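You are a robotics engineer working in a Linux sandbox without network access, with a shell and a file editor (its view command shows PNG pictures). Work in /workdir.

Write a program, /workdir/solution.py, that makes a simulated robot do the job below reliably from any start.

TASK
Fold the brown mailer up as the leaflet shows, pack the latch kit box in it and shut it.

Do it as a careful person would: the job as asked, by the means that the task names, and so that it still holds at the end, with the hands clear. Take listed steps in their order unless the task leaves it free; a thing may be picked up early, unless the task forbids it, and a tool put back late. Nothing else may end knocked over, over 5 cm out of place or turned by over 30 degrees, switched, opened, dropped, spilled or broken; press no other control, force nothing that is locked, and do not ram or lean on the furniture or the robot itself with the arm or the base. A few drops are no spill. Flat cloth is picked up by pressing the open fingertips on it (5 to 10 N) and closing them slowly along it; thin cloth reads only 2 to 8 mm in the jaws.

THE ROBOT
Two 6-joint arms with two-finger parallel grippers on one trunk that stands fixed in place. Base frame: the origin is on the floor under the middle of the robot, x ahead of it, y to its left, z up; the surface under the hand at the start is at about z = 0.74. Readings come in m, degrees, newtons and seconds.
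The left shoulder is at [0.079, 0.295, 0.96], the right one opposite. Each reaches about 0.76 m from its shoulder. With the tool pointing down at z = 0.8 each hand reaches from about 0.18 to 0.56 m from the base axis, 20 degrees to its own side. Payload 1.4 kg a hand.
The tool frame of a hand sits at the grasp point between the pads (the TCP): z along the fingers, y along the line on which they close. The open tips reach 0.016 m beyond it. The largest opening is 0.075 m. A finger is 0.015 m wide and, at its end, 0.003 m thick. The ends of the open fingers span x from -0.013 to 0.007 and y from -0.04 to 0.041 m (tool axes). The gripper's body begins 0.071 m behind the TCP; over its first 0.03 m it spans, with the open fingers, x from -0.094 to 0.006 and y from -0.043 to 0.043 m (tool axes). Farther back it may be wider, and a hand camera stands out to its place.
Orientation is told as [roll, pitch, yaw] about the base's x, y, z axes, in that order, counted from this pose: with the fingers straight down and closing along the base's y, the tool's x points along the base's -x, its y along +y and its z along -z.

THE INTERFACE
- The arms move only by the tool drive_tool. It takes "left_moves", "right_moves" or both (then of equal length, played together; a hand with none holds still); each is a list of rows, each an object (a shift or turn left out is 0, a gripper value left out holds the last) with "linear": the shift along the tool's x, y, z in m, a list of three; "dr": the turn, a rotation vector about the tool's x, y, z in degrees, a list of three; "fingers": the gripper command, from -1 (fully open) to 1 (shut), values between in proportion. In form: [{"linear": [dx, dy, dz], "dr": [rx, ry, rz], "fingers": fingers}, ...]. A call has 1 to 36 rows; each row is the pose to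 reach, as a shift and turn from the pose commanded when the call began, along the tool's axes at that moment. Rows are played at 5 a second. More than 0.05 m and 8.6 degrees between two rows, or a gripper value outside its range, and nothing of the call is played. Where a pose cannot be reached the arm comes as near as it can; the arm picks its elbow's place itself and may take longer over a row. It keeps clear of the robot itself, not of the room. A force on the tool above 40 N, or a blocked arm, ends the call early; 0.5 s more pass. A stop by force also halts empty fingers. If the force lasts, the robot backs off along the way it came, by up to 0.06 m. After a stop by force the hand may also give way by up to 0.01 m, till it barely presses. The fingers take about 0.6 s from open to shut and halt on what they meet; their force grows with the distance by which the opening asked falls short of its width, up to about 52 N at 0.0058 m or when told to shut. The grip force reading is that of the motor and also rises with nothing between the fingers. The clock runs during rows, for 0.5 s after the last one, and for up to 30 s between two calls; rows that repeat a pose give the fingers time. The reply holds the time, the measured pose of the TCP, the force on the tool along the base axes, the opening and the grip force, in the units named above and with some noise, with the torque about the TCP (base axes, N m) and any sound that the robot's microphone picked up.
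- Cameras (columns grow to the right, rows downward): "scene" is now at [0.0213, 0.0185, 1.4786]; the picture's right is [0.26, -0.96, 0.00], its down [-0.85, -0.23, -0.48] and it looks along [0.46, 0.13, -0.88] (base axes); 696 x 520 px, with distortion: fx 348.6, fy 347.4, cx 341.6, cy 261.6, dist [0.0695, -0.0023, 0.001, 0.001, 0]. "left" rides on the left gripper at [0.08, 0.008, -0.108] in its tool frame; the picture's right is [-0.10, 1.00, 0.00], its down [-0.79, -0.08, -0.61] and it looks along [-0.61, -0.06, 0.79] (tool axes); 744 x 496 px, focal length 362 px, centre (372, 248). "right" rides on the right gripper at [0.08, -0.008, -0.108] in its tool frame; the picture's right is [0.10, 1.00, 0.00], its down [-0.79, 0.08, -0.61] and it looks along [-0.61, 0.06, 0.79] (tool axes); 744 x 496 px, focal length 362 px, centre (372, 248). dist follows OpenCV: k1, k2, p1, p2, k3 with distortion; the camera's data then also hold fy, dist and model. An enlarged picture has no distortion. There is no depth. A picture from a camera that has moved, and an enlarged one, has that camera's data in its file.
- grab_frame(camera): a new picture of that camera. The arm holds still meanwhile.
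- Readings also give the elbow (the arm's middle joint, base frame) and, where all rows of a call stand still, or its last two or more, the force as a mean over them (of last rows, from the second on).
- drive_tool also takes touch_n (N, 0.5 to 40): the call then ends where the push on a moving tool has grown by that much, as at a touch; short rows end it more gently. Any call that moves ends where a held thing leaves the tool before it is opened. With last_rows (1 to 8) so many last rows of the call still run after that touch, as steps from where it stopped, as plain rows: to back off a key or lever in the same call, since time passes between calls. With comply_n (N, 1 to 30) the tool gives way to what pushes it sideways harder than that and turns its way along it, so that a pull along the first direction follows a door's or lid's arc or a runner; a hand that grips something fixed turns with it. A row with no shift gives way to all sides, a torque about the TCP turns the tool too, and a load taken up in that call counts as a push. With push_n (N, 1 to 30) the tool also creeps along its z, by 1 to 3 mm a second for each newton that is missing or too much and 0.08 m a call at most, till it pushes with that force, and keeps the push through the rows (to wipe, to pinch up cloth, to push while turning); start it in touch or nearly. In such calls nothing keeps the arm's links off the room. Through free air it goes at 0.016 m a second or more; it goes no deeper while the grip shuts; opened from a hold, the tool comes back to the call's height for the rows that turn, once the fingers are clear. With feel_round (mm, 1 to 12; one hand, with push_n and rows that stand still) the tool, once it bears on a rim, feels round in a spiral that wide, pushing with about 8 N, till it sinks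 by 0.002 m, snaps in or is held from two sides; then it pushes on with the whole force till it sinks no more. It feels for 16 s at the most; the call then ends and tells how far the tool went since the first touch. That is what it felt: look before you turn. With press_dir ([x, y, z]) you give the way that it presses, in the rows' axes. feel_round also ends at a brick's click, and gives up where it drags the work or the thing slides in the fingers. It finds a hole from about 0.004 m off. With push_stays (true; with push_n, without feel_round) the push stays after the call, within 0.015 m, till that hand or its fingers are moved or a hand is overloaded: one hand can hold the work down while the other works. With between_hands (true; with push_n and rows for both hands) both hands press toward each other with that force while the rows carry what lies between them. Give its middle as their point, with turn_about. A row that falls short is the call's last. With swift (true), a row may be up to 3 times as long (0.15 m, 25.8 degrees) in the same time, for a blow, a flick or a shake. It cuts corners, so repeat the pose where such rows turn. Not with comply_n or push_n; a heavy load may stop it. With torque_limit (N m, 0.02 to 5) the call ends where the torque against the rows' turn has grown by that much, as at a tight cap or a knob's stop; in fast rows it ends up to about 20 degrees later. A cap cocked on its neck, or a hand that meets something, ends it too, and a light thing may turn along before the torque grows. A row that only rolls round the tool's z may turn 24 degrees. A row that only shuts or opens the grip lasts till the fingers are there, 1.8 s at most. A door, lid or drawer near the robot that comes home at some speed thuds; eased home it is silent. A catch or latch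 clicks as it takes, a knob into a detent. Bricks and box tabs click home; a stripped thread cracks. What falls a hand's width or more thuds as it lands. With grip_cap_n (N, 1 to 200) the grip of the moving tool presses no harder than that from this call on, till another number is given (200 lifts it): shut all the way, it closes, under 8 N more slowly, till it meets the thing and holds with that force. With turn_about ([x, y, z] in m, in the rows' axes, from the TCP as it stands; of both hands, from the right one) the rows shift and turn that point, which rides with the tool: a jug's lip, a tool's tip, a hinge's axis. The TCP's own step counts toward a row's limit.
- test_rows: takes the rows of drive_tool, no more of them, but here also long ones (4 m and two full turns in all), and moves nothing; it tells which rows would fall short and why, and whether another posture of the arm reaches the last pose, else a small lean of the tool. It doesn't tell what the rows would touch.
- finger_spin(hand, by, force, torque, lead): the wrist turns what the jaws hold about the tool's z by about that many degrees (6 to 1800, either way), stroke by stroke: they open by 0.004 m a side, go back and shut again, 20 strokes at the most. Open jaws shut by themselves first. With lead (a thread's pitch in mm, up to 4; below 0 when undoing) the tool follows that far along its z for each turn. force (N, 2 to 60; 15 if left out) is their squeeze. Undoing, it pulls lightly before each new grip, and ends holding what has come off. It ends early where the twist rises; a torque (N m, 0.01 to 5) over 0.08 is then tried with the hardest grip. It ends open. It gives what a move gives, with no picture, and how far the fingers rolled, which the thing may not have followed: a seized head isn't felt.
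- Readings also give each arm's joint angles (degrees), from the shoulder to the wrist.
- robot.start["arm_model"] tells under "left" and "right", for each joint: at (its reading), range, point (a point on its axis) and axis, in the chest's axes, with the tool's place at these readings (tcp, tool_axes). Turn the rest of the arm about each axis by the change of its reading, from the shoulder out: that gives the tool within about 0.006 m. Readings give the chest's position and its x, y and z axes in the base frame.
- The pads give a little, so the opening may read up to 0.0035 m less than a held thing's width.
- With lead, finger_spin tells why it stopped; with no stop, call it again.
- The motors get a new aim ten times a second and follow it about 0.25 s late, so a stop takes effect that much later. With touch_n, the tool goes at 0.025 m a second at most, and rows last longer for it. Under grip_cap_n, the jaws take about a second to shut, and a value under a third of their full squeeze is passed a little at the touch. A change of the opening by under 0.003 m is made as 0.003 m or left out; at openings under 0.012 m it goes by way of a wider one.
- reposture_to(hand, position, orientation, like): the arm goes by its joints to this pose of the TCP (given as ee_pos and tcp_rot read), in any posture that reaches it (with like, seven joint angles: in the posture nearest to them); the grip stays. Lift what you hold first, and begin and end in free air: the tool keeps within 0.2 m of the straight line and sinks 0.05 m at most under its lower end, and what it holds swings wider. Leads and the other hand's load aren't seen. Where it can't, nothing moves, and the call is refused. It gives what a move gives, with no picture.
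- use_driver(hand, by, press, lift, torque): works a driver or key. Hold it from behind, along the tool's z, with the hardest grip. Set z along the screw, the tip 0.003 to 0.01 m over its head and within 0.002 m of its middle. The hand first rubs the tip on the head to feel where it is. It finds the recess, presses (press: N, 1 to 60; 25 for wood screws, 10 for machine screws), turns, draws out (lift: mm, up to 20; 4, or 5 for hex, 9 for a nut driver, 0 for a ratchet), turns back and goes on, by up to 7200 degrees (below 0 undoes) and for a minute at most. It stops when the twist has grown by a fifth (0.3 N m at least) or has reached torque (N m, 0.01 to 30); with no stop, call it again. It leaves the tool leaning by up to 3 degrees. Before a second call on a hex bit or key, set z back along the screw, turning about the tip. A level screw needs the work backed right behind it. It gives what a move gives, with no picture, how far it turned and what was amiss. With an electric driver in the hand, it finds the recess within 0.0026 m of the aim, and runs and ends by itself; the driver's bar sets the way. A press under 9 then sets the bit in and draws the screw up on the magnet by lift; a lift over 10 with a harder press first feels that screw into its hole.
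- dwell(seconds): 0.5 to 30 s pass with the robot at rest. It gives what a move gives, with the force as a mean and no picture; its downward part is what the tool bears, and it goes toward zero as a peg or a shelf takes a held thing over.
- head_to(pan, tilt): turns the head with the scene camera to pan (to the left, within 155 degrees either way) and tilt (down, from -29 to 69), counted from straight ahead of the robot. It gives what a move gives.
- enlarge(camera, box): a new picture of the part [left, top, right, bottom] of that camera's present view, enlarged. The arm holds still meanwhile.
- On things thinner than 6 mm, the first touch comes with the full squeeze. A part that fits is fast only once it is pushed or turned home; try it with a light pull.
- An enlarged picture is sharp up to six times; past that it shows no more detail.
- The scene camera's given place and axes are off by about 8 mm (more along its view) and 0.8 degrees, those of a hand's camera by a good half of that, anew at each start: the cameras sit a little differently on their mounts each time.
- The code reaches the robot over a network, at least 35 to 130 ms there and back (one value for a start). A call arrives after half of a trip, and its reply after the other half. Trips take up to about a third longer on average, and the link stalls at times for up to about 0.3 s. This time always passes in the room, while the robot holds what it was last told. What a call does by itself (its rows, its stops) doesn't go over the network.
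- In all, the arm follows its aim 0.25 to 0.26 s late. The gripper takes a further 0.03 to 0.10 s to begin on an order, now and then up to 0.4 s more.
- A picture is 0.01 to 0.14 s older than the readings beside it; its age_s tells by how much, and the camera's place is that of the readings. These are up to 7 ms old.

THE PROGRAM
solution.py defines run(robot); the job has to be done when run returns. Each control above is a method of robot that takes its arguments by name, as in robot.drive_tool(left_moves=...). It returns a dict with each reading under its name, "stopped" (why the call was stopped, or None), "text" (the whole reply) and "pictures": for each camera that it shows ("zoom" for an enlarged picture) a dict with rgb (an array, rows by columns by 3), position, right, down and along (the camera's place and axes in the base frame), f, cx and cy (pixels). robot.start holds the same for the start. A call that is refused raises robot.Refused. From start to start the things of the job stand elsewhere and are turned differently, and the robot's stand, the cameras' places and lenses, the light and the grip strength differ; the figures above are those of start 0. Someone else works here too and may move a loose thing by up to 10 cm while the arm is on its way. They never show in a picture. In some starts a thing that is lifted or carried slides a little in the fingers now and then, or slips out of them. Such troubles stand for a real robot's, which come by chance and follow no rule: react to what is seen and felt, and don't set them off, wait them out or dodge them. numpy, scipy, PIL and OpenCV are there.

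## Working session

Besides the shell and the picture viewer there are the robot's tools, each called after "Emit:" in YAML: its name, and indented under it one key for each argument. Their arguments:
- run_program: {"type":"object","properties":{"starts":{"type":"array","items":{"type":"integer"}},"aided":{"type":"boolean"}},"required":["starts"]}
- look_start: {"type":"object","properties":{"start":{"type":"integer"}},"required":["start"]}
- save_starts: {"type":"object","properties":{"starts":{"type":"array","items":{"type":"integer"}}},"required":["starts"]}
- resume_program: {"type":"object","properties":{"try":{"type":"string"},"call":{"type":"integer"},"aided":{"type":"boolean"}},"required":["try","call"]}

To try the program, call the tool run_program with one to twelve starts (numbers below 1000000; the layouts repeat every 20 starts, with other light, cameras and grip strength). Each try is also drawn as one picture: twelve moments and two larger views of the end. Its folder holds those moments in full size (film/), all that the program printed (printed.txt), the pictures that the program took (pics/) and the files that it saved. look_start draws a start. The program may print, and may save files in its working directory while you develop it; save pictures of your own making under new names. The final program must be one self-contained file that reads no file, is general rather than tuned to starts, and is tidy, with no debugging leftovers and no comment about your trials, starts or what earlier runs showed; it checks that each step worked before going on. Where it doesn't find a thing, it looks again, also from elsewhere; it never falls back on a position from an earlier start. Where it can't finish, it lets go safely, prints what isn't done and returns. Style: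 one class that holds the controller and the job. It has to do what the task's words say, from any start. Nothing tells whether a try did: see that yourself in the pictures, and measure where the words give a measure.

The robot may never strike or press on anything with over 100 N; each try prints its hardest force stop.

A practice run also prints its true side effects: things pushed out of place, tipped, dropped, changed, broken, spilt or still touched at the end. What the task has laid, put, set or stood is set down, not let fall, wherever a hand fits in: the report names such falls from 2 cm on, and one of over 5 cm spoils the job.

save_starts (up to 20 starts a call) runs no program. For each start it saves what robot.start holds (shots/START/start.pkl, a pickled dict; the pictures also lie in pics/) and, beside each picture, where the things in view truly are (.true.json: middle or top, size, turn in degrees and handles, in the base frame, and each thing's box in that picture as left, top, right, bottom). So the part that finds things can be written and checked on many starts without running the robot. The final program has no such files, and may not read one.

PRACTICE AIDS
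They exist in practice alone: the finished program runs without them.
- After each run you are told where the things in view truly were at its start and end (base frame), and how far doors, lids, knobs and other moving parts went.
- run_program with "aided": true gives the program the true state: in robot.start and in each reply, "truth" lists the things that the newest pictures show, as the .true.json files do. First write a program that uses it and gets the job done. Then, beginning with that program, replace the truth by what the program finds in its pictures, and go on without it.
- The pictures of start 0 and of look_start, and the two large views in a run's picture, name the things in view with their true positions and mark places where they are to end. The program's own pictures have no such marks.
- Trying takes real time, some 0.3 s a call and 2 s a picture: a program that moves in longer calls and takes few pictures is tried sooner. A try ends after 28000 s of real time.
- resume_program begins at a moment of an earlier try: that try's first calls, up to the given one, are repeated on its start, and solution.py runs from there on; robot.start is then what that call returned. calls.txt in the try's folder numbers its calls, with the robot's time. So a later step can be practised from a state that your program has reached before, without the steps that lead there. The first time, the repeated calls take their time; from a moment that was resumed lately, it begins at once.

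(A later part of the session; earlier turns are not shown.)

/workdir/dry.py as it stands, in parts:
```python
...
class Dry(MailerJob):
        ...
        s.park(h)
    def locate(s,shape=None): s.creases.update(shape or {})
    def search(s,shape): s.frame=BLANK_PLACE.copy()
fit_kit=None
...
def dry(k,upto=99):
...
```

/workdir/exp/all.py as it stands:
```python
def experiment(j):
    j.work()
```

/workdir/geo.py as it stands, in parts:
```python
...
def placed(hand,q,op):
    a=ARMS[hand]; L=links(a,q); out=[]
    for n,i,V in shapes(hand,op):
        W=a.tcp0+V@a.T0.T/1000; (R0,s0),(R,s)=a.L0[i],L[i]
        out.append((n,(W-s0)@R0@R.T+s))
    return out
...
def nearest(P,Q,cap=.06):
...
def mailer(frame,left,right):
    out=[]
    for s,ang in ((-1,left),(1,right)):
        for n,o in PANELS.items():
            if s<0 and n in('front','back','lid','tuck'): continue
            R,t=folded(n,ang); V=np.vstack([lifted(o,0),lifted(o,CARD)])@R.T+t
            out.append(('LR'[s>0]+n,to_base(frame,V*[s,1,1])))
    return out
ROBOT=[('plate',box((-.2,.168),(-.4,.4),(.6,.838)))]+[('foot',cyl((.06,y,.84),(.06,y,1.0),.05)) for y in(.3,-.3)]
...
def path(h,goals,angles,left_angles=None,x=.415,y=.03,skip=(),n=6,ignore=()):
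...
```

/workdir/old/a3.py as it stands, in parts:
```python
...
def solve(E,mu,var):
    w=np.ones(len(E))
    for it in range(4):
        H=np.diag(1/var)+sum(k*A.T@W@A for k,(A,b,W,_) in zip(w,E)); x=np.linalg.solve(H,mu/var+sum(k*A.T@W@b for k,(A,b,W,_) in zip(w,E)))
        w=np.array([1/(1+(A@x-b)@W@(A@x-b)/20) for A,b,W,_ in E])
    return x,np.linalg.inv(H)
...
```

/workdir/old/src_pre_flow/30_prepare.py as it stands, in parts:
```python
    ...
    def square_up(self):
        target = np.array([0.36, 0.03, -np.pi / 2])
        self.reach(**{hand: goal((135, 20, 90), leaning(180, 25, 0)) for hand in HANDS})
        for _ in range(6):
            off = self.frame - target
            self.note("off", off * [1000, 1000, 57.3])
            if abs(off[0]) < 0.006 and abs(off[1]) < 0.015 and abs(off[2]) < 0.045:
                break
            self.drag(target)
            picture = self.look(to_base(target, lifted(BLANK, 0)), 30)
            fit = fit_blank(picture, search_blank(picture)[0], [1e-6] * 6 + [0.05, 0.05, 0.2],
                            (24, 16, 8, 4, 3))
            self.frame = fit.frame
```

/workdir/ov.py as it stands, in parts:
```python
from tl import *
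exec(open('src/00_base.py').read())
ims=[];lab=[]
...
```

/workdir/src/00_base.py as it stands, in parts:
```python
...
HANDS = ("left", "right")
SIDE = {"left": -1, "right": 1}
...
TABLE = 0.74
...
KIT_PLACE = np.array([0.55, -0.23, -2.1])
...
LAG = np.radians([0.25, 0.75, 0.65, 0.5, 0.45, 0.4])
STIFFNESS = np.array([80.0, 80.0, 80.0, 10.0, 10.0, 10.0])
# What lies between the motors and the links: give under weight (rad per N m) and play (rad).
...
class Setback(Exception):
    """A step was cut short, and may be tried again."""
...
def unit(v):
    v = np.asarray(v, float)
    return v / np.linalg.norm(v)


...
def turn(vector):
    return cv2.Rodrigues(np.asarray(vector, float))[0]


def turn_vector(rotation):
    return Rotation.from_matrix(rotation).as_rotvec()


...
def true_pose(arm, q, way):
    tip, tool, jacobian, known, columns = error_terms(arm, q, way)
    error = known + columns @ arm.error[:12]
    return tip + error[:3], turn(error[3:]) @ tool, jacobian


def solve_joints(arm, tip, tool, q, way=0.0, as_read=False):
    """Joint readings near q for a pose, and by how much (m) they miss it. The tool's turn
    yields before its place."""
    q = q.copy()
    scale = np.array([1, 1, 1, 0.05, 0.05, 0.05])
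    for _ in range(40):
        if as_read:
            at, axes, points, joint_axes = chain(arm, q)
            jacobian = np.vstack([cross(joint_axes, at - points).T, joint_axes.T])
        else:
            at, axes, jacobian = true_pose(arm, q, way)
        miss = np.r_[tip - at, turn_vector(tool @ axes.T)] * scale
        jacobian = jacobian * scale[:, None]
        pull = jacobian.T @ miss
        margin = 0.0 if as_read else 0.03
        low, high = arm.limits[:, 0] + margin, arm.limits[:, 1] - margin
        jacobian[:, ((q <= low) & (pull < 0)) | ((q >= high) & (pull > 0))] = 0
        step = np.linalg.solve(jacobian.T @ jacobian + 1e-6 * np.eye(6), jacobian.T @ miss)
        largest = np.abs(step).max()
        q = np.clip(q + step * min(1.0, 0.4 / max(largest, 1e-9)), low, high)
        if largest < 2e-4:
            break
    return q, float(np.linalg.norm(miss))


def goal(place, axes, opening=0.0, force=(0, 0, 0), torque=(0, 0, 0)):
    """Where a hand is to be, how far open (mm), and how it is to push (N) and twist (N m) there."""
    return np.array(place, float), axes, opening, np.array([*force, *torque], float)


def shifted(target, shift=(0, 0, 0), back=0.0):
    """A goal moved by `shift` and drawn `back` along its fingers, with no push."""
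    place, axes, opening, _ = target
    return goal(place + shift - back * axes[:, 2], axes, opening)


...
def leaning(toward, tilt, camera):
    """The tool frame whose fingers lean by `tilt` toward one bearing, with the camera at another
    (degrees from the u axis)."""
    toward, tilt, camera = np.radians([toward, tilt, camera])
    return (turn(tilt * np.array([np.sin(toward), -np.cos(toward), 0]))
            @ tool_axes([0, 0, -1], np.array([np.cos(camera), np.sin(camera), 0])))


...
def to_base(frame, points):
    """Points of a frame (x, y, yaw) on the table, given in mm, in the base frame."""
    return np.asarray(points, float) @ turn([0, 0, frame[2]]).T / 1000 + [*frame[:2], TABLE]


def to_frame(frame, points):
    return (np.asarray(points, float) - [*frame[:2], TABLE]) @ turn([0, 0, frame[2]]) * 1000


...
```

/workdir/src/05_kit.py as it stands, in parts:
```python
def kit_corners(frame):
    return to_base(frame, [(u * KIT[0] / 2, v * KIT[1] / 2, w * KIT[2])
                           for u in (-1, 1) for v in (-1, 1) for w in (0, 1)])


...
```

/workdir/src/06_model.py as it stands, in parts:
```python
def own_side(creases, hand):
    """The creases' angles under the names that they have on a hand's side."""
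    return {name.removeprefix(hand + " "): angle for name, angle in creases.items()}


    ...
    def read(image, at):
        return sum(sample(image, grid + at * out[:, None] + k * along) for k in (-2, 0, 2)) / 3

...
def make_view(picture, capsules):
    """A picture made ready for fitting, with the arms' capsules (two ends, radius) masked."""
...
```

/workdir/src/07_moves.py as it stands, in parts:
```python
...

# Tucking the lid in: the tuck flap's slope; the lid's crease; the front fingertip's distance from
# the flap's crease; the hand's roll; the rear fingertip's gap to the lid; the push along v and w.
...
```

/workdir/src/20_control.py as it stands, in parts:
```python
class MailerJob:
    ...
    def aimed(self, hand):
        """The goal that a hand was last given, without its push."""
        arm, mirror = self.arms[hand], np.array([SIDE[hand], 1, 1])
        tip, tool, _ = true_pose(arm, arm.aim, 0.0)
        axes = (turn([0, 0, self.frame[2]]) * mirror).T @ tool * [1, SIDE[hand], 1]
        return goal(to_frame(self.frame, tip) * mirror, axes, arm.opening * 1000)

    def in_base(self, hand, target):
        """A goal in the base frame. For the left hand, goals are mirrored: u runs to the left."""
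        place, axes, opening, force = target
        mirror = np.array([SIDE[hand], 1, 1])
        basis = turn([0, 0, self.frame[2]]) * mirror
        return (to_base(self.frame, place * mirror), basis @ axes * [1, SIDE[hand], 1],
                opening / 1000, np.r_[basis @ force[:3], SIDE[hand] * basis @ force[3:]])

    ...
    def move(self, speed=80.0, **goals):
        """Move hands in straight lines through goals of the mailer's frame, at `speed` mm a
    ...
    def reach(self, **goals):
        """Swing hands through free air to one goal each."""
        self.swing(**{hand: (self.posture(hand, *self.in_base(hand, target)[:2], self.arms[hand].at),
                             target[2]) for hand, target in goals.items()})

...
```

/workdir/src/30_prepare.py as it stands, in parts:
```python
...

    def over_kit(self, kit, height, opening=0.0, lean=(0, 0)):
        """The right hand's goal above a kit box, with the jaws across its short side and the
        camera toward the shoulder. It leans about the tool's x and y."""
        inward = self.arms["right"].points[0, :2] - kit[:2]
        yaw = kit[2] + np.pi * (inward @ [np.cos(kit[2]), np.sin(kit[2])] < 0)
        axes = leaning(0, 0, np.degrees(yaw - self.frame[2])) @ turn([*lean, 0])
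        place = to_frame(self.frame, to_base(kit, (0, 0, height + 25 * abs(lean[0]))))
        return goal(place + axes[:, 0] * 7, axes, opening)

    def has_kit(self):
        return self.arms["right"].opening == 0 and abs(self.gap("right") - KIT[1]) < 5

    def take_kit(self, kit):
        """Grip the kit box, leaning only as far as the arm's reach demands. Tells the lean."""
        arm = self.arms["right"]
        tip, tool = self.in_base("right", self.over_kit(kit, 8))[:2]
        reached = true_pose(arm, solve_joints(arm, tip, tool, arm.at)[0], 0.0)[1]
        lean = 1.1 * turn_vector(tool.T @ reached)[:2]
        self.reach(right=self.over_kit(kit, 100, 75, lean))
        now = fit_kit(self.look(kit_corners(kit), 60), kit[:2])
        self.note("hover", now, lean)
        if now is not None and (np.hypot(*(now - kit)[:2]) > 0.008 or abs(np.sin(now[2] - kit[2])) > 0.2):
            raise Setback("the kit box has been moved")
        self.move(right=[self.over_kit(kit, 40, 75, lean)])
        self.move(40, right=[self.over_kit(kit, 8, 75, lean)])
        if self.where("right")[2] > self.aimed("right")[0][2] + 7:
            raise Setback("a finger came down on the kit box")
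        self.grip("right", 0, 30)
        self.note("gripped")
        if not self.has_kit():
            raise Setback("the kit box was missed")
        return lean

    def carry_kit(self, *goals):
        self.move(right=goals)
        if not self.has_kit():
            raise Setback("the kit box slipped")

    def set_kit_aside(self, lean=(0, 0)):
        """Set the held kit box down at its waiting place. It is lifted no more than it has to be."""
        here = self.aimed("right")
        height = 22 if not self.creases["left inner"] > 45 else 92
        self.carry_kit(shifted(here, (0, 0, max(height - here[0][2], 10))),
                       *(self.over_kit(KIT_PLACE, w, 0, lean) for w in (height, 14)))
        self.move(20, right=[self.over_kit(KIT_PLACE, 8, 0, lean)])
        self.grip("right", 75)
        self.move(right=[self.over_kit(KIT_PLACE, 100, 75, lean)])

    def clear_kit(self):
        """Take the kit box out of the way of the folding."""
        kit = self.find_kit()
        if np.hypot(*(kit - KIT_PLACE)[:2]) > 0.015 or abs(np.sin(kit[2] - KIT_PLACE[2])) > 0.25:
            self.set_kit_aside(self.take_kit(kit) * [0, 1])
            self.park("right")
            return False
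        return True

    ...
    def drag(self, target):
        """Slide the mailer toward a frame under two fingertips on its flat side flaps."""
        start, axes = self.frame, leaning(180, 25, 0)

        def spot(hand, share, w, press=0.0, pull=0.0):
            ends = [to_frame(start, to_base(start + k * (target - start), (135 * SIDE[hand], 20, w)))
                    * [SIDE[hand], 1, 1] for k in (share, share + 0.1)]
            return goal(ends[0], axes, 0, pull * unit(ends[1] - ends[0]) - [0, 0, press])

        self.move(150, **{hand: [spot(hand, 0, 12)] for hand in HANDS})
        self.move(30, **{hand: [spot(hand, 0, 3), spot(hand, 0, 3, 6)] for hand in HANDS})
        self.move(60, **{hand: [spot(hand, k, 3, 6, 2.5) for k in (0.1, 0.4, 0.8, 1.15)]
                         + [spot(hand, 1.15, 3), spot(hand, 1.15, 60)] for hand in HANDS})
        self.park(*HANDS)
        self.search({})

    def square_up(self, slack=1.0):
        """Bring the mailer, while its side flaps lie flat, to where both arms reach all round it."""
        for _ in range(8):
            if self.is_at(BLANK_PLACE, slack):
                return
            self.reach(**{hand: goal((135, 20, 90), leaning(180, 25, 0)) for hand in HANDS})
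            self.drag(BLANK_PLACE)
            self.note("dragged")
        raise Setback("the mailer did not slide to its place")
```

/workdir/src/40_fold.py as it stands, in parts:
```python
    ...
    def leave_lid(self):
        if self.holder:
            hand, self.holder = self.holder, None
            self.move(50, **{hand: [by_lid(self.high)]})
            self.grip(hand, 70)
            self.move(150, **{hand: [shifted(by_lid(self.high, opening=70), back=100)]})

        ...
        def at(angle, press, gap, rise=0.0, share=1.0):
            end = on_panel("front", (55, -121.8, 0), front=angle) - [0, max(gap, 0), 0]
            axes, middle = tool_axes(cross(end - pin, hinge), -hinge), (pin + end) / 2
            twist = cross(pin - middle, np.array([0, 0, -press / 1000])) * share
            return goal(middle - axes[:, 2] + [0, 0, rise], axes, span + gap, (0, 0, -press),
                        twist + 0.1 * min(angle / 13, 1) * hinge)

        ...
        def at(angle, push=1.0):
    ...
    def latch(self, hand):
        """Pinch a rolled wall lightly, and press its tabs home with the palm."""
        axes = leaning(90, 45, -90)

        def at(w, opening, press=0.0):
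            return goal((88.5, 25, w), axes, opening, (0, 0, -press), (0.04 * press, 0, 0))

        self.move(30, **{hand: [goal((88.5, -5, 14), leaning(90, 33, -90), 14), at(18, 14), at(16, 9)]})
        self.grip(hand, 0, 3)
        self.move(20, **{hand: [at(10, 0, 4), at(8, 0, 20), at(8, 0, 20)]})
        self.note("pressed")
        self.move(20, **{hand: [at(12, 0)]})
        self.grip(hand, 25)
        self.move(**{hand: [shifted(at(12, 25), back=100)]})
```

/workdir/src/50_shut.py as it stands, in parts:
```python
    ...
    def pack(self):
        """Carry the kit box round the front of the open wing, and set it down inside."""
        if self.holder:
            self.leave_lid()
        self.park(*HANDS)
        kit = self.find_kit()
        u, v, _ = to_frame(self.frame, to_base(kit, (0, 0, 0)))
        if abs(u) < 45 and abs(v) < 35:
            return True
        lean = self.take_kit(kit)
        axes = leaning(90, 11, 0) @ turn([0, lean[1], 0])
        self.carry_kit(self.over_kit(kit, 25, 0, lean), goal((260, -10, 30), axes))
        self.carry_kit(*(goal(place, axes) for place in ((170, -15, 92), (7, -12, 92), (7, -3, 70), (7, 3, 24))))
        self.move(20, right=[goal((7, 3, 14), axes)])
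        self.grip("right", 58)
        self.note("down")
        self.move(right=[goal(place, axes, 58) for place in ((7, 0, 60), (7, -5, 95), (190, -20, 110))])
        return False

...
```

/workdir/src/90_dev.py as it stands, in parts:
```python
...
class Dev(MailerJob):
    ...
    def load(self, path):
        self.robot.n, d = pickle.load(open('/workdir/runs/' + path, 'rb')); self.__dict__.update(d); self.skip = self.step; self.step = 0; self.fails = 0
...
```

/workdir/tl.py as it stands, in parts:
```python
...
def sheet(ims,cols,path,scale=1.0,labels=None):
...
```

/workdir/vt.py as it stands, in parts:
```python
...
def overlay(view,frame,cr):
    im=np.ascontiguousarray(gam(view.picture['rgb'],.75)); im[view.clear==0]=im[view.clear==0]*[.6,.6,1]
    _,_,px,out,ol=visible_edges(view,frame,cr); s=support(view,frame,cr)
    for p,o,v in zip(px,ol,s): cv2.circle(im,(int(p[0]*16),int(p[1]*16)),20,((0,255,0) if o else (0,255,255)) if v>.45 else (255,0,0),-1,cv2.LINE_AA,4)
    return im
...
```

```bash
cd /workdir; export OMP_NUM_THREADS=1; python3 - <<'E'
s=open('src/00_base.py').read()
s=s.replace('''    scale = np.array([1, 1, 1, 0.05, 0.05, 0.05])
    for _ in range(40):''','''    scale = np.array([1, 1, 1, 0.05, 0.05, 0.05])
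    low, high = (arm.limits if as_read else arm.limits + MARGINS).T
    for _ in range(40):''')
s=s.replace('''        margin = 0.0 if as_read else 0.03
        low, high = arm.limits[:, 0] + margin, arm.limits[:, 1] - margin
        jacobian[:, ((q <= low) & (pull < 0)) | ((q >= high) & (pull > 0))] = 0
        step = np.linalg.solve(jacobian.T @ jacobian + 1e-6 * np.eye(6), jacobian.T @ miss)
''','''        for _ in range(6):
            step = np.linalg.solve(jacobian.T @ jacobian + 1e-6 * np.eye(6), jacobian.T @ miss)
            blocked = ((q <= low) & (step < -1e-9)) | ((q >= high) & (step > 1e-9))
            if not blocked.any():
                break
            jacobian[:, blocked] = 0
''').replace('''        pull = jacobian.T @ miss
''','')
s=s.replace('''STIFFNESS = ''','''# How far plans keep from the joints' limits; the elbow stays well bent.
MARGINS = np.array([0.03, 0.03, 0.5, 0.03, 0.03, 0.03])[:, None] * [1, 0] - [0, 0.03]
STIFFNESS = ''',1)
open('src/00_base.py','w').write(s)
s=open('src/30_prepare.py').read()
a=s.index('    def over_kit'); b=s.index('    def has_kit')
s=s[:a]+'''    def over_kit(self, kit, height, opening=0.0, lean=(0, 0)):
        """The right hand's goal above a kit box, with the jaws across its short side. It leans
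        about the tool's x and y."""
        axes = leaning(0, 0, np.degrees(kit[2] - self.frame[2])) @ turn([*lean, 0])
        place = to_frame(self.frame, to_base(kit, (0, 0, height + 25 * abs(lean[0]))))
        return goal(place + axes[:, 0] * 7, axes, opening)

    def plan_grip(self, kit):
        """The kit box's frame taken the handier way round, and the lean that the reach demands."""
        arm, options = self.arms["right"], []
        for yaw in kit[2], kit[2] + np.pi:
            frame = np.array([*kit[:2], yaw])
            tip, tool = self.in_base("right", self.over_kit(frame, 25))[:2]
            q, miss = solve_joints(arm, tip, tool, arm.at)
            lean = turn_vector(tool.T @ true_pose(arm, q, 0.0)[1])[:2]
            options.append((miss - 0.001 * np.cos(yaw - KIT_PLACE[2]), frame, lean))
        return min(options, key=lambda option: option[0])[1:]

'''+s[b:]
a=s.index('        """Grip the kit box, leaning'); b=s.index('        now = fit_kit(')
s=s[:a]+'''        """Grip the kit box and lift it just clear. Tells the lean that it keeps in the jaws."""
        kit, lean = self.plan_grip(kit)
        self.reach(right=self.over_kit(kit, 85, 75, lean))
'''+s[b:]
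s=s.replace('''            raise Setback("the kit box was missed")
        return lean
''','''            raise Setback("the kit box was missed")
        self.carry_kit(self.over_kit(kit, 24, 0, lean))
        return lean * [0, 1]
''')
s=s.replace("self.set_kit_aside(self.take_kit(kit) * [0, 1])","self.set_kit_aside(self.take_kit(kit))")
a=s.index('        """Set the held kit box down'); b=s.index('        self.move(20, right=[self.over_kit(KIT_PLACE, 8')
s=s[:a]+'''        """Set the held kit box down at its waiting place."""
        self.carry_kit(self.over_kit(KIT_PLACE, 24, 0, lean), self.over_kit(KIT_PLACE, 14, 0, lean))
'''+s[b:]
s=s.replace("self.over_kit(KIT_PLACE, 100, 75, lean)","self.over_kit(KIT_PLACE, 70, 75, lean)")
a=s.index('        start, axes = self.frame, leaning(180, 25, 0)'); b=s.index('        self.move(150, **{hand: [spot(hand, 0, 12)]')
s=s[:a]+'''        start = self.frame

        def spot(hand, share, w, press=0.0, pull=0.0):
            ends = [to_frame(start, to_base(start + k * (target - start), (135 * SIDE[hand], 20, w)))
                    * [SIDE[hand], 1, 1] for k in (share, share + 0.1)]
            axes = turn([0, 0, SIDE[hand] * (target[2] - start[2])]) @ leaning(170, 25, -15)
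            return goal(ends[0], axes, 0, pull * unit(ends[1] - ends[0]) - [0, 0, press])

        self.reach(**{hand: spot(hand, 0, 70) for hand in HANDS})
'''+s[b:]
s=s.replace('''            self.reach(**{hand: goal((135, 20, 90), leaning(180, 25, 0)) for hand in HANDS})
''','')
open('src/30_prepare.py','w').write(s)
s=open('src/50_shut.py').read()
s=s.replace('''        lean = self.take_kit(kit)
        axes = leaning(90, 11, 0) @ turn([0, lean[1], 0])
        self.carry_kit(self.over_kit(kit, 25, 0, lean), goal((260, -10, 30), axes))
        self.carry_kit(*(goal(place, axes) for place in ((170, -15, 92), (7, -12, 92), (7, -3, 70), (7, 3, 24))))
''','''        axes = leaning(90, 11, 0) @ turn([*self.take_kit(kit), 0])
        self.carry_kit(*(goal(place, axes) for place in KIT_ROUTE))
''').replace('''        if self.holder:
            self.leave_lid()
''','''        self.leave_lid()
''')
open('src/50_shut.py','w').write(s)
s=open('src/07_moves.py').read()
s=s.replace('''# Tucking the lid in''','''# The kit box's way into the mailer, round the front of the open wing.
KIT_ROUTE = ((260, -10, 30), (170, -15, 92), (7, -12, 92), (7, -3, 70), (7, 3, 24))

# Tucking the lid in''')
open('src/07_moves.py','w').write(s)
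E
sed -i 's/    def locate(s,shape=None): s.creases.update(shape or {})/    def locate(s,shape=None):\n        s.creases.update(shape or {})\n        if s.frame[0]>.4 and s.holder: s.frame=BOX_PLACE.copy()/' dry.py; python3 dry.py
```

```text
1812 314  7 7 lean [0. 0.] 7 7 lean [ 0. -0.] {'fold_flap/reach left': 6, 'split roll_side/reach': 1.0, 'fold_flap/reach right': 9, 'fold_flap right': 3, 'fold_flap left': 3}
1 [  33.9   13.6 -118. ] [ 33.2 -18.2 139. ]  7 7 lean [-0. -0.] 7 7 {}
2 [  31.3   12.6 -106. ] [ 36.3 -21.9 -92. ]  7 7 lean [-0.  0.] 7 7 {}
3 [  41.6    8.2 -129. ] [ 38.7 -18.7  91. ]  7 7 lean [-0.  0.] 7 7 {}
4 [  40.9   23.  -115. ] [ 47.1  -6.2 -18. ]  7 7 lean [0. 0.] 7 7 {}
5 [ 37.   25.3 -64. ] [  51.6   -6.6 -153. ]  7 7 lean [-0.  -6.7] 7 7 {'clear_kit/take_kit/reach right': 2, 'set_up/square_up/drag/reach right': 3}
6 [ 33.1  20.8 -55. ] [ 46.9  -5.6 -29. ]  6 7 lean [0. 0.] 7 7 {}
7 [  33.    27.6 -106. ] [ 46.6  -0.5 -45. ]  6 7 lean [-0.  0.] 7 7 {}
8 [  36.3   20.3 -103. ] [ 40.3 -16.9 -32. ]  7 7 lean [0. 0.] 7 7 {}
9 [ 45.  20. -90.] [ 55.6 -17.6 -65. ]  7 7 lean [-0.  0.] 7 7 {}
10 [  30.2   14.4 -108. ] [  46.4  -16.4 -104. ]  6 7 lean [-0.  0.] 7 7 {}
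11 [ 31.3  13.  -78. ] [ 43.4 -16.8  79. ]  6 7 lean [-0.  0.] 7 7 {}
12 [ 38.7   3.1 -98. ] [ 38.4 -29.1 -95. ]  7 7 lean [-0.  0.] 7 7 {}
13 [ 36.4   8.7 -69. ] [ 33.2 -24.2  89. ]  7 7 lean [-0.  0.] 7 7 {}
14 [  35.1   17.6 -109. ] [ 41.8 -14.1   0. ]  7 7 lean [0. 0.] 7 7 {}
15 [  34.8   15.9 -112. ] [ 45.8 -19.4  18. ]  7 7 lean [-0.  0.] 7 7 {}
16 [  41.     7.3 -113. ] [ 45.8 -15.1 152. ]  7 7 lean [0. 0.] 7 7 {}
17 [ 34.   26.2 -97. ] [33.5 -5.5 -1. ]  6 7 lean [0. 0.] 7 7 {}
18 [ 34.1  20.7 -84. ] [ 46.9 -12.8  17. ]  7 7 lean [0. 0.] 7 7 {}
19 [ 35.9  23.8 -71. ] [ 36.9  -6.3 115. ]  7 7 lean [-0.  0.] 7 7 {}
```

```bash
cd /workdir; export OMP_NUM_THREADS=1; sed -i 's/^MARGINS = .*/MARGINS = np.array([(0.03, -0.03)] * 2 + [(0.5, -0.03)] + [(0.03, -0.03)] * 3)/' src/00_base.py; cat > clear.py <<'E'
from dry import *
def clearance(j,start=0):
    prev=None; step=None; out=[]
    for i,(w,f,c,plans,st) in enumerate(j.trace):
        if i<start: prev=st; continue
        n=max(map(len,plans.values())); M=[p for p in mailer(f,own_side({k:v for k,v in c.items() if not k.startswith('right')},'left'),own_side({k:v for k,v in c.items() if not k.startswith('left')},'right')) if p[1][:,2].max()>TABLE+.004]
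        K=[('kit',kit_corners(KIT_PLACE))]; worst={}
        free=w.split('/')[-1] in('reach','park','calibrate','leave_lid','unpin','pin')
        for k in range(0,n):
            S={h:(plans[h][min(k,len(plans[h])-1)][:2] if h in plans else st[h]) for h in HANDS}
            P={h:placed(h,S[h][0],S[h][1]*1000) for h in HANDS}
            D={'hands':nearest(P['left'],P['right'],.03)}
            for h in plans:
                D[h+' robot']=nearest(P[h],ROBOT,.015); D[h+' table']=min((W[:,2].min()-TABLE+.005,m) for m,W in P[h] if m not in('tip','finger'))
                if h=='right' and not w.startswith(('clear','pack','survey','shut','crease')): D['kit']=nearest(P[h],K,.03)
                D[h+' card']=nearest(P[h] if free else [p for p in P[h] if p[0] not in('tip','finger')],M,.012)
            for key,d in D.items():
                if d[1]!='-' and d[0]<(.03 if key in('hands','kit') else .015) and d[0]<worst.get(key,(9,))[0]: worst[key]=(d[0],d[1],k,n)
        if worst: print(i,w,'|',*[f'{k} {v[0]*1000:.0f} {v[1]} {v[2]}/{v[3]};' for k,v in worst.items()])
if __name__=='__main__': clearance(dry(0))
E
time python3 clear.py
```

```text
75 raise_front/sweep | hands 27 body/body 1/2;
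76 raise_front/sweep | hands 22 body/body 1/2;
77 raise_front/sweep | hands 18 body/body 1/2;
78 raise_front | hands 21 body/body 0/9;
104 raise_back | left card 12 body/Lwing 0/13;
124 fold_flap | kit 9 body/kit 5/6;
125 fold_flap/sweep | kit 9 body/kit 0/4;
126 fold_flap/sweep | kit 13 body/kit 0/4;
127 fold_flap/sweep | kit 21 body/kit 0/4;
129 fold_flap/sweep | right card 6 body/Rwing 1/2;
130 fold_flap/sweep | right card 0 body/Rwing 1/2;
131 fold_flap/sweep | right card 0 body/Rwing 0/2;
132 fold_flap | right card 2 body/Rwing 0/8; kit 26 body/kit 7/8;
142 fold_flap/sweep | right card 6 body/Rfront_ear 1/2;
143 fold_flap/sweep | right card 0 body/Rfront_ear 1/2;
144 fold_flap | right card 10 body/Rfront_ear 0/8;
152 fold_flap/steady/take_lid/leave_lid | left card 0 tip/Lwing 0/4;
162 fold_flap/sweep | left card 2 body/Lwing 1/2;
163 fold_flap/sweep | left card 0 body/Lwing 0/2;
164 fold_flap/sweep | left card 0 body/Lwing 0/2;
165 fold_flap | left card 0 body/Lwing 0/8;
174 fold_flap/sweep | left card 11 body/Lwing 1/2;
175 fold_flap/sweep | left card 6 body/Lwing 1/2;
176 fold_flap/sweep | left card 0 body/Lfront_ear 1/2;
177 fold_flap | left card 8 body/Lwing 0/8;
196 roll_side | left card 12 body/Lwing 1/2;
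197 roll_side/latch | left card 10 body/Lwing 7/8;
198 roll_side/latch/grip | left card 10 body/Lwing 0/1;
199 roll_side/latch | left card 9 body/Lwing 10/11;
200 roll_side/latch | left card 9 body/Lwing 0/10;
201 roll_side/latch/grip | left card 10 body/Lwing 0/1;
203 roll_side/steady/take_lid/reach | left card 0 finger/Lwing 8/21;
209 roll_side/steady/take_lid/leave_lid | right card 0 tip/Rlid 0/4;
215 roll_side | kit 26 finger/kit 3/6;
236 pack/leave_lid | left card 0 tip/Lwing 0/4;
274 fold_flap/steady/take_lid/leave_lid | left card 0 tip/Lwing 0/4;
303 shut_lid/tuck_in/sweep | right card 8 body/Rtuck 1/2;
304 shut_lid/tuck_in/sweep | right card 1 body/Rtuck 1/2;
305 shut_lid/tuck_in/sweep | right card 0 body/Rtuck 0/4;
306 shut_lid/tuck_in/sweep | right card 0 body/Rtuck 0/4;
307 shut_lid/tuck_in/sweep | right card 0 body/Rtuck 0/4;
real	0m10.149s
user	0m10.051s
sys	0m0.060s
```

```bash
cd /workdir; export OMP_NUM_THREADS=1; python3 - <<'E'
s=open('src/40_fold.py').read()
s=s.replace('''[shifted(at(12, 25), back=100)]})''','''[shifted(at(12, 25), back=100), goal((190, -30, 110), axes, 25)]})''')
open('src/40_fold.py','w').write(s)
s=open('src/30_prepare.py').read()
s=s.replace('''        """Set the held kit box down at its waiting place."""
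''','''        """Set the held kit box down at its waiting place, by way of the front if the box is up."""
        place, axes = self.aimed("right")[:2]
        if self.creases["right inner"] > 45 and place[0] < 200:
            self.carry_kit(*(goal(at, axes) for at in ((*place[:2], 92), *KIT_ROUTE[1::-1])))
''')
open('src/30_prepare.py','w').write(s)
E
cat > show.py <<'E'
"""show.py RUN idx|tagprefix [o]: sheet of kept pictures, 'o' overlays the fit"""
from vt import *
import os
if os.path.exists('v/a.png'): os.remove('v/a.png')
def rundir(a): return sorted(glob.glob('runs/*'))[-1] if a=='-' else glob.glob('runs/%03d_*'%int(a))[0]
def shots(run):
    S=[]
    with open(run+'/shots.pkl','rb') as f:
        while 1:
            try: t,p,fit,cl,tr,tf=pickle.load(f)
            except EOFError: return S
            S.append((t,{**p,'rgb':cv2.imdecode(p['rgb'],1)},fit,None if cl is None else cv2.imdecode(cl,0),tr,tf))
def view_of(s):
    v=make_view(s[1],[]); v.clear=v.clear if s[3] is None else s[3]; return v
if __name__=='__main__':
    ims=[];lab=[]
    for spec in [a for a in sys.argv[1:] if a!='o']:
        r,_,idx=spec.partition('/'); S=shots(rundir(r))
        if not idx: print([(i,s[0]) for i,s in enumerate(S)]); continue
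        for i in eval('np.r_[%s]'%idx):
            s=S[i]; ims.append(overlay(view_of(s),*s[2]) if 'o' in sys.argv and s[2] else gam(s[1]['rgb'],.75)); lab.append(f'{r}/{i} {s[0]}')
    n=len(ims); cols=1 if n==1 else 2 if n<=4 else 3 if n<=9 else 4
    if n: sheet(ims,cols,'v/a.png',{1:1.2,2:.9,3:.7,4:.55}[cols],lab)
E
./mk.sh exp/all.py
```

```text
(no output)
```

Emit:
run_program:
  starts: [0]
  aided: true

```text
start 0: the program ran to its end; ended at 639 s after 341 calls; force stops 0; side effects: spares mailer lid is still touched; picture: runs/077_start0/film.png
truly, at the start (base frame, m): brown mailer middle [0.375, 0.164, 0.741], turned -127.0 degrees; latch kit box middle [0.454, -0.119, 0.754], turned -2.0 degrees; brown mailer inside top [0.379, 0.162, 0.743], turned -127.0 degrees; brown mailer front wall middle [0.303, 0.218, 0.741], turned to 0.0 degrees (shut 90.0, open 0.0); brown mailer left front ear middle [0.373, 0.311, 0.741], turned to -0.0 degrees (shut 90.0, open 0.0); brown mailer left outer wall middle [0.45, 0.264, 0.741], turned to -0.0 degrees (shut 90.0, open 0.0); brown mailer right front ear middle [0.234, 0.124, 0.741], turned to -0.0 degrees (shut 90.0, open 0.0); brown mailer right outer wall middle [0.301, 0.064, 0.741], turned to -0.0 degrees (shut 90.0, open 0.0); brown mailer back wall middle [0.448, 0.11, 0.741], turned to -0.0 degrees (shut 90.0, open 0.0); brown mailer left wall top middle [0.471, 0.292, 0.741], turned to 0.0 degrees (shut 90.0, open 0.0); brown mailer left back ear middle [0.516, 0.204, 0.741], turned to 0.0 degrees (shut 90.0, open 0.0); brown mailer right wall top middle [0.28, 0.036, 0.741], turned to 0.0 degrees (shut 90.0, open 0.0); brown mailer left inner wall middle [0.491,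 0.32, 0.741], turned to 0.0 degrees (shut 90.0, open 0.0); brown mailer right back ear middle [0.378, 0.018, 0.741], turned to 0.0 degrees (shut 90.0, open 0.0); brown mailer right inner wall middle [0.259, 0.008, 0.741], turned to 0.0 degrees (shut 90.0, open 0.0); brown mailer lid middle [0.519, 0.057, 0.741], turned to -0.0 degrees (shut 90.0, open 0.0)
truly, at the end (base frame, m): brown mailer middle [0.42, 0.02, 0.742], turned -91.0 degrees; latch kit box middle [0.548, -0.233, 0.754], turned 61.0 degrees; brown mailer inside top [0.424, 0.02, 0.743], turned -91.0 degrees; brown mailer right lid wing middle [0.48, -0.086, 0.863], turned to -1.0 degrees (shut 90.0, open 0.0); brown mailer lid middle [0.482, 0.019, 0.862], turned to -0.2 degrees (shut 90.0, open 0.0); brown mailer left inner wall middle [0.424, 0.214, 0.742], turned to -0.1 degrees (shut 90.0, open 0.0); brown mailer left wall top middle [0.423, 0.18, 0.742], turned to 0.1 degrees (shut 90.0, open 0.0); brown mailer left outer wall middle [0.423, 0.145, 0.742], turned to -0.0 degrees (shut 90.0, open 0.0); brown mailer right back ear middle [0.452, -0.072, 0.772], turned to 86.8 degrees (shut 90.0, open 0.0); brown mailer tuck flap middle [0.485, 0.019, 0.947], turned to -0.0 degrees (shut 90.0, open 0.0); brown mailer left front ear middle [0.381, 0.111, 0.777], turned to 89.7 degrees (shut 90.0, open 0.0); brown mailer back wall middle [0.48, 0.019, 0.773], turned to 88.6 degrees (shut 90.0, open 0.0); brown mailer left back ear middle [0.456, 0.112, 0.772], turned to 84.0 degrees (shut 90.0, open 0.0); brown mailer right front ear middle [0.377, -0.071, 0.777], turned to 83.8 degrees (shut 90.0, open 0.0); brown mailer left lid wing middle [0.481, 0.124, 0.863], turned to 9.5 degrees (shut 90.0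, open 0.0); brown mailer right outer wall middle [0.417, -0.105, 0.742], turned to 0.2 degrees (shut 90.0, open 0.0)
truly, parts that move: brown mailer front wall turns from 90 (shut) to 0 (open) degrees: 0 at the start, 0 to 143.2 on the way, 75.2 at the end; brown mailer left front ear turns from 90 (shut) to 0 (open) degrees: -0 at the start, -19 to 149.9 on the way, 89.7 at the end; brown mailer left outer wall turns from 90 (shut) to 0 (open) degrees: -0 at the start, -0.5 to 0.8 on the way, -0 at the end; brown mailer right front ear turns from 90 (shut) to 0 (open) degrees: -0 at the start, -19 to 140.9 on the way, 83.8 at the end; brown mailer right outer wall turns from 90 (shut) to 0 (open) degrees: -0 at the start, -0 to 6.7 on the way, 0.2 at the end; brown mailer back wall turns from 90 (shut) to 0 (open) degrees: -0 at the start, -0 to 110 on the way, 88.6 at the end; brown mailer left wall top turns from 90 (shut) to 0 (open) degrees: 0 at the start, 0 to 0.4 on the way, 0.1 at the end; brown mailer left back ear turns from 90 (shut) to 0 (open) degrees: 0 at the start, -6 to 142.1 on the way, 84 at the end
setback 1 the kit box has been moved
retry 1 the kit box could not be set aside
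retry 3 the front wall is not up
retry 8 a left ear is not folded in
retry 8 a left ear is not folded in
retry 8 a left ear is not folded in
HALT at 8
```

```bash
cd /workdir; cat runs/077*/log.txt | cut -c1-190
```

```text
=== 0 call 0 t 0 real 0: the arms could not be calibrated
blank [ 371.9  167.7 -126.8] bias [-3.4  3.7 -0.1]
views [0.95, 0.94, 0.95, 0.99, 0.96, 1.0, 0.99]
calibration left [0.5 0.5 0.5 0.5 0.4 0.6 1.7] [ 3.3 -3.2 24.2]
views [0.97, 1.0, 0.97, 1.0, 0.99, 1.0, 0.99]
calibration right [1.1 0.4 1.  0.3 1.  0.6 0.6] [ 6.5 -2.2 13.4]
  measure 0.98 at [ 372.4  167.9 -126.7] err [0.5 0.2 0.1] 
still [0.5 0.2 0.1]
=== 1 call 50 t 62 real 96: the kit box could not be set aside
kit [ 449.8 -115.8  178.2] ([0.454, -0.119, 0.754], -2.0, 0)
hover [ 399.8 -137.2  178.2] ([0.398, -0.143, 0.754], -2.0, 0) [-0.  0.]
SETBACK the kit box has been moved ['clear_kit', 'take_kit']
[at setback]  | -0 -0 y0.1 | r:183 227 85 F(3 -1 0) o75
  measure 0.98 at [ 372.4  167.9 -126.7] err [0.6 0.2 0.1] eRF=-11/-0
kit [ 362.  -152.5   -2. ] ([0.366, -0.156, 0.754], -2.0, 0)
hover [ 362.2 -152.6  178. ] ([0.366, -0.156, 0.754], -2.0, 0) [ 0. -0.]
[gripped]  | 0 -0 y-0.0 | r:268 175 5 F(-0 0 1) o50
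--- retry call 79
kit [ 546.6 -230.1   59.4] ([0.55, -0.233, 0.754], 60.0, 0)
=== 2 call 81 t 99 real 159: the blank could not be squared up
  measure 0.13 at [ 387.1  165.  -130.7] err [ 29.5 133.2 -37.5] iR=64/-0
  measure 0.98 at [357.3  31.6 -93.1] err [-0.3 -0.2  0.1] eLB=5/0
[dragged]  | -0 0 y-0.1 |
  measure 0.98 at [357.7  31.4 -92.3] err [-0.7 -0.2  0.1] eLB=6/0
[dragged]  | -0 1 y-0.1 |
blank [361.8  34.8 -92.4] bias [ 0.1  6.8 -0.1]
views [0.99, 0.97, 0.94, 0.98, 1.0, 0.94, 0.95]
calibration left [0.3 0.7 0.2 0.4 0.5 0.2 0.4] [ 2.5 -3.4 24.3]
views [0.97, 1.0, 0.95, 0.97, 1.0, 0.88, 0.92]
calibration right [1.  0.9 0.9 1.5 0.4 0.5 0.3] [ 6.8 -2.  13.2]
  measure 0.98 at [362.1  34.8 -92.3] err [ 0.3 -0.   0.1] 
still [ 0.3 -0.   0.1]
=== 3 call 144 t 194 real 311: the front wall is not up
  measure 0.99 at [363.5  35.  -92.4] err [1.6 0.3 0.1] 
[bite]  | 0 -2 y-0.1 | r:58 -91 -2 F(0 -2 21) o69
[prised] F=12 | 0 0 y0.1 | r:57 -83 15 F(-0 -0 19) o60
  measure 0.97 at [365.2  35.1 -92.1] err [1.5 0.2 0.1] B=119/-0
[bite]  | 0 -2 y-0.2 | r:58 -90 -2 F(-0 -1 20) o69
[prised] F=47 | 0 0 y-0.1 | r:57 -83 15 F(-0 -1 17) o60
  measure 0.95 at [366.6  35.3 -92.1] err [1.1 0.2 0.1] B=119/0
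[30 [ 0 -1 -1]] F=29 | 0 -1 y-0.1 | l:43 30 -0 F(1 -1 19) o36 r:65 -91 24 F(1 -5 -0) o40
[45 [0 0 2]] F=42 | 0 -1 y-0.0 | r:65 -83 36 F(0 -4 -2) o40
[60 [0 0 2]] F=56 | 0 -1 y0.0 | r:65 -71 46 F(0 -4 -2) o40
[75 [ 0  1 -3]] F=76 | 1 -1 y0.1 | r:65 -52 55 F(3 -5 -0) o40
[90 [0 0 1]] F=87 | 1 -1 y0.1 | r:65 -42 56 F(2 -5 0) o40
[110 [0 0 0]] F=110 | 0 -1 y0.1 | r:65 -23 54 F(1 -4 2) o40
[130 [0 0 0]] F=130 | 1 -1 y0.1 | r:65 -8 45 F(-0 -3 2) o40
[140 [ 0 -1  2]] F=137 eLF=-3.9 eRF=-3.9 | 1 -1 y0.1 | r:65 -3 40 F(1 -5 5) o40
[147 [ 0 -1  4]] F=141 eLF=-13 eRF=-13 | 0 -1 y0.1 | r:65 -1 37 F(1 -4 10) o40
[over] F=143 eLF=-19 eRF=-19 | 0 -0 y0.1 |
  measure 0.79 at [365.4  34.9 -92.2] err [-0.7  0.1 -0.2] eRF=-3/-8 F=70/85 eLF=-1/-8 B=119/0
--- retry call 182
[60 [  7  -1 -19]] F=85 eLF=-7.6 eRF=-7.6 | 0 1 y0.2 | r:58 -52 56 F(0 -0 -1) o40
[75 [ 0  0 -9]]  | 0 1 y0.2 | r:65 -45 57 F(0 -0 -1) o40
[90 [-1  1 -3]] F=92 | 0 1 y0.2 | r:66 -38 57 F(-0 -1 -0) o40
[110 [-1  1  0]] F=109 | 0 1 y0.2 | r:66 -23 55 F(1 -3 0) o40
[130 [-2  0  0]] F=129 | 0 1 y0.2 | r:67 -8 45 F(1 -2 2) o40
[140 [-2  0  1]] F=138 | 0 1 y0.2 | r:67 -2 40 F(-0 -3 5) o40
[147 [-2  0  2]] F=142 eLF=-16 eRF=-16 | 0 1 y0.2 | r:67 1 36 F(2 -5 8) o40
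[over] eLF=-18 eRF=-18 | 0 1 y0.3 |
  measure 0.93 at [366.6  34.8 -92.1] err [-0.   0.7 -0.3] eRF=-3/-8
=== 4 call 200 t 320 real 529: the back wall is not up
  measure 0.91 at [366.7  34.7 -91.9] err [ 0.1  0.7 -0.1] eRF=-3/-8
[tipped] F=90 eLF=-7.5 eRB=4.2 eRF=-7.8 oR=6.7 | 2 -1 y0.5 UP16 t9 | l:161 197 13 F(0 -1 1) o0 r:45 -60 47 F(-1 0 2) o3
  measure 0.90 at [368.9  26.1 -95. ] err [0.  0.4 0. ] 
[20 [-7  5 10]] B=12 F=85 eRB=1.3 lid=6.3 oR=0.8 wL=29 | 1 -0 y-0.3 | l:84 178 37 F(2 4 -3) o0 r:22 -3 -1 F(-1 1 14) o40
[30 [-7  6  4]] B=25 | 1 0 y-0.3 | l:83 166 61 F(3 4 -4) o0
[45 [-6  7  3]] B=41 wL=25 | 1 0 y-0.4 | l:82 146 88 F(1 4 -3) o0
[60 [-5  8  0]] B=58 wL=20 | 1 0 y-0.4 | l:81 117 110 F(2 3 -2) o0
[75 [-2  6 -4]] B=76 wL=13 | 1 0 y-0.4 | l:78 83 124 F(2 4 -2) o0
  measure 0.82 at [368.9  25.7 -95.4] err [0.1 0.6 0.1] 
[90 [-4  7  1]] B=92 lid=4.2 wR=-7.9 | 2 -0 y-0.2 UP8 t4 | l:70 55 128 F(2 4 -1) o0 r:169 -8 -2 F(1 -1 21) o70
[105 [-3  5 -6]] B=110 eRB=-0.6 wR=-1.3 | 1 -0 y0.0 UP3 t2 | l:69 15 123 F(1 3 -1) o0
[120 [-2  4 -1]]  | 1 -1 y0.1 | l:69 -12 113 F(0 3 0) o0
[132 [-1  3 -2]]  | 1 -2 y0.1 | l:68 -35 97 F(-0 0 0) o0
[142 [-2  5  3]] eLB=-2.3 eRB=-2.4 lid=13 | 1 -3 y0.1 | l:68 -46 83 F(1 1 3) o0
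[over] eLB=-6.0 eRB=-6.0 lid=11 | 1 -3 y0.2 |
  measure 0.92 at [368.3  25.3 -95.3] err [ 0.1  0.  -0.1] 
=== 5 call 237 t 403 real 682: a right ear is not folded in
[lid] B=86 eLB=-1.1 eRB=-1.1 lid=1.6 wL=4.8 | -0 -4 y-0.8 | l:63 61 116 F(1 2 -1) o2 r:195 1 101 F(1 0 -0) o70
  measure 0.91 at [363.9  25.6 -95.7] err [ 0.   0.2 -0.1] 
  measure 0.92 at [420.6  28.1 -90.7] err [ 0.4  0.2 -0. ] 
[steady]  | -1 -0 y0.2 | l:65 63 113 F(1 -1 6) o2 r:198 -66 102 F(-1 -0 -0) o70
[15 [ 0  3 -5]] eRB=19 | -1 -1 y-0.1 | r:130 46 18 F(-0 2 -1) o0
[45 [-1  1  1]] eRB=39 | -1 -1 y-0.2 | r:125 31 20 F(1 3 -1) o0
[75 [1 1 0]] eRB=70 | -1 -1 y-0.2 | r:105 18 20 F(1 2 -1) o0
[100 [0 1 1]] eRB=96 | -1 -1 y-0.2 | r:87 14 21 F(1 1 -1) o0
[120 [-1  0  1]] eRB=118 | -1 -1 y-0.2 | r:71 17 21 F(1 1 -1) o0
[135 [ 2 -1  0]] eRB=134 | -1 -1 y-0.2 | r:63 25 21 F(1 -2 -2) o0
[144 [ 1 -1  0]] eRB=146 | -1 -1 y-0.2 | r:58 29 21 F(0 -1 -1) o0
[over]  | -1 -1 y-0.1 |
  measure 0.92 at [419.6  28.9 -90.8] err [ 0.   0.2 -0. ] 
=== 6 call 261 t 456 real 850: a right ear is not folded in
[steady] eRB=87 | 0 -0 y0.0 | l:64 64 113 F(-0 2 8) o2 r:176 24 49 F(-1 -1 -1) o0
[15 [-1  0 -3]] eRF=23 | -1 2 y-0.3 | r:131 -59 20 F(0 -2 0) o0
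[45 [-1 -1  0]] eRF=43 | -1 2 y-0.1 | r:124 -42 21 F(1 -1 2) o0
[75 [ 1 -1  1]] eRF=71 | -1 2 y-0.1 | r:103 -30 22 F(1 -0 -1) o0
[100 [ 7 -2  1]] eRF=93 | -1 2 y-0.2 | r:89 -32 21 F(2 0 -1) o0
[120 [0 3 0]] F=80 eRF=116 | -1 2 y-0.3 | r:75 -29 26 F(1 0 -1) o0
[135 [ 1  2 -1]] F=78 eRF=132 | -1 2 y-0.3 | r:66 -34 24 F(1 2 -2) o0
[144 [2 0 0]] eRF=140 | -1 2 y-0.3 | r:62 -38 22 F(0 2 0) o0
[over]  | -1 2 y-0.4 |
  measure 0.92 at [421.4  30.1 -91.1] err [0.1 0.2 0.1] 
=== 7 call 275 t 489 real 948: a left ear is not folded in
[lid] B=88 eRF=84 | 0 -0 y-0.1 | r:62 62 116 F(0 -2 0) o2
  measure 0.93 at [420.6  30.2 -90.9] err [ 0.3 -0.4  0. ] 
[steady] lid=-0.1 wL=8.6 | -1 -0 y-0.1 | l:148 63 172 F(0 -1 -1) o70 r:64 62 114 F(0 2 9) o2
[15 [ 0  3 -3]] eLB=16 | 0 -1 y0.4 | l:131 48 17 F(1 4 -2) o0
[45 [-1  0  1]] eLB=40 | 0 -1 y0.4 | l:125 31 20 F(2 4 -2) o0
[75 [0 0 0]] eLB=71 | 0 -1 y0.4 | l:105 17 22 F(1 2 -1) o0
[100 [0 0 0]] eLB=97 | 0 -1 y0.3 | l:86 14 22 F(1 0 -2) o0
[120 [ 1 -1  1]] eLB=116 | 0 -1 y0.2 | l:72 19 22 F(0 1 -2) o0
[135 [2 0 2]] eLB=128 | -0 -0 y0.0 | l:65 24 20 F(2 -0 -1) o0
[144 [ 2 -2  0]] eLB=142 | -0 -0 y-0.2 | l:59 30 22 F(-0 -1 -0) o0
[over]  | -0 0 y-0.4 |
  measure 0.93 at [420.5  29.8 -91.2] err [ 0.1 -0.   0.1] 
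=== 8 call 299 t 541 real 1101: a left ear is not folded in
[steady] eLB=84 | -0 0 y-0.1 | l:178 22 51 F(0 -0 -0) o0
[15 [-3  0 -6]] F=81 eLF=20 | 1 1 y-0.3 | l:132 -59 22 F(1 -0 -1) o0
[45 [0 0 1]] eLF=38 | 1 1 y-0.4 | l:123 -46 24 F(1 0 -2) o0
[75 [ 4 -1  2]] eLF=65 | 1 1 y-0.5 | l:104 -36 26 F(1 -1 -0) o0
[100 [2 1 1]] eLF=91 | 1 1 y-0.3 | l:89 -31 28 F(2 2 -0) o0
[120 [2 0 1]] eLF=115 | 2 1 y-0.1 | l:77 -33 28 F(2 1 -0) o0
[135 [ 2  1 -1]] F=76 eLF=135 | 2 1 y-0.0 | l:66 -39 27 F(1 2 -1) o0
[144 [ 0  1 -1]] eLF=145 | 2 0 y-0.0 | l:60 -42 27 F(1 3 -0) o0
[over] eLF=147 | 2 0 y-0.0 |
  measure 0.92 at [420.5  28.  -91.4] err [-0.6  0.1 -0.2] eLF=-1/88
--- retry call 313
[steady] eLF=88 | 0 1 y0.2 | l:175 -38 56 F(-0 -0 -1) o0 r:63 61 114 F(-1 0 5) o2
[15 [-1 -1 -6]]  | 0 0 y0.1 | l:131 -63 21 F(0 1 0) o0
[45 [-1  1  0]]  | 0 0 y0.1 | l:123 -50 29 F(0 -0 -1) o0
[75 [3 2 0]]  | 0 1 y0.1 | l:102 -40 34 F(0 -1 -0) o0
[100 [2 0 0]] eLF=98 | 0 1 y0.1 | l:88 -37 34 F(1 1 -1) o0
[120 [ 2 -1  1]] eLF=121 | 0 1 y0.1 | l:76 -38 32 F(-0 2 -1) o0
[135 [1 1 1]] eLF=139 | 0 0 y0.1 | l:66 -42 32 F(1 2 -1) o0
[144 [0 1 0]] eLF=149 | 0 0 y0.1 | l:61 -46 31 F(0 2 0) o0
[over]  | 0 0 y0.2 | r:63 61 114 F(-1 -0 8) o2
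  measure 0.92 at [420.6  27.5 -91.5] err [-0.1 -0.2 -0.2] eLF=0/90
--- retry call 327
[steady] eLF=90 | -0 0 y0.1 | l:173 -44 63 F(1 0 -1) o0
[15 [-2 -1 -7]]  | -0 0 y0.1 | l:131 -62 22 F(1 -0 -1) o0
[45 [ 0  2 -1]]  | -0 0 y0.1 | l:122 -51 30 F(1 1 -1) o0
[75 [1 1 1]]  | -0 0 y0.1 | l:104 -39 34 F(0 1 -2) o0
[100 [ 2  0 -1]] eLF=100 | -0 0 y0.1 | l:87 -38 35 F(2 0 0) o0
[120 [ 2 -1  0]] eLF=122 | -0 0 y0.1 | l:75 -39 33 F(2 3 -2) o0
[135 [ 1 -1  0]] eLF=139 | -0 0 y0.1 | l:66 -43 31 F(0 1 -1) o0
[144 [1 0 1]] eLF=148 | -0 -0 y0.1 | l:62 -46 30 F(1 1 -1) o0
[over]  | 0 -0 y0.2 |
  measure 0.92 at [420.2  27.2 -91.5] err [-0.1  0.4 -0.2] eLF=0/90
--- retry call 341
[end] B=89 eLB=84 eLF=90 eRB=87 eRF=84 wL=9.5 | 0 0 y0.2 | l:174 -45 63 F(-1 0 -1) o0
```

```bash
cd /workdir; export OMP_NUM_THREADS=1; python3 show.py 77; python3 show.py 77/8,9,-4,-1 o
```

```text
[(0, 'm0'), (1, 'setback'), (2, 'm1'), (3, 'm2'), (4, 'm2'), (5, 'm2'), (6, 'm2'), (7, 'm3'), (8, 'm3'), (9, 'm3'), (10, 'm3'), (11, 'm3'), (12, 'm4'), (13, 'm4'), (14, 'm4'), (15, 'm4'), (16, 'm5'), (17, 'm5'), (18, 'm5'), (19, 'm6'), (20, 'm7'), (21, 'm7'), (22, 'm8'), (23, 'm8'), (24, 'm8')]
```

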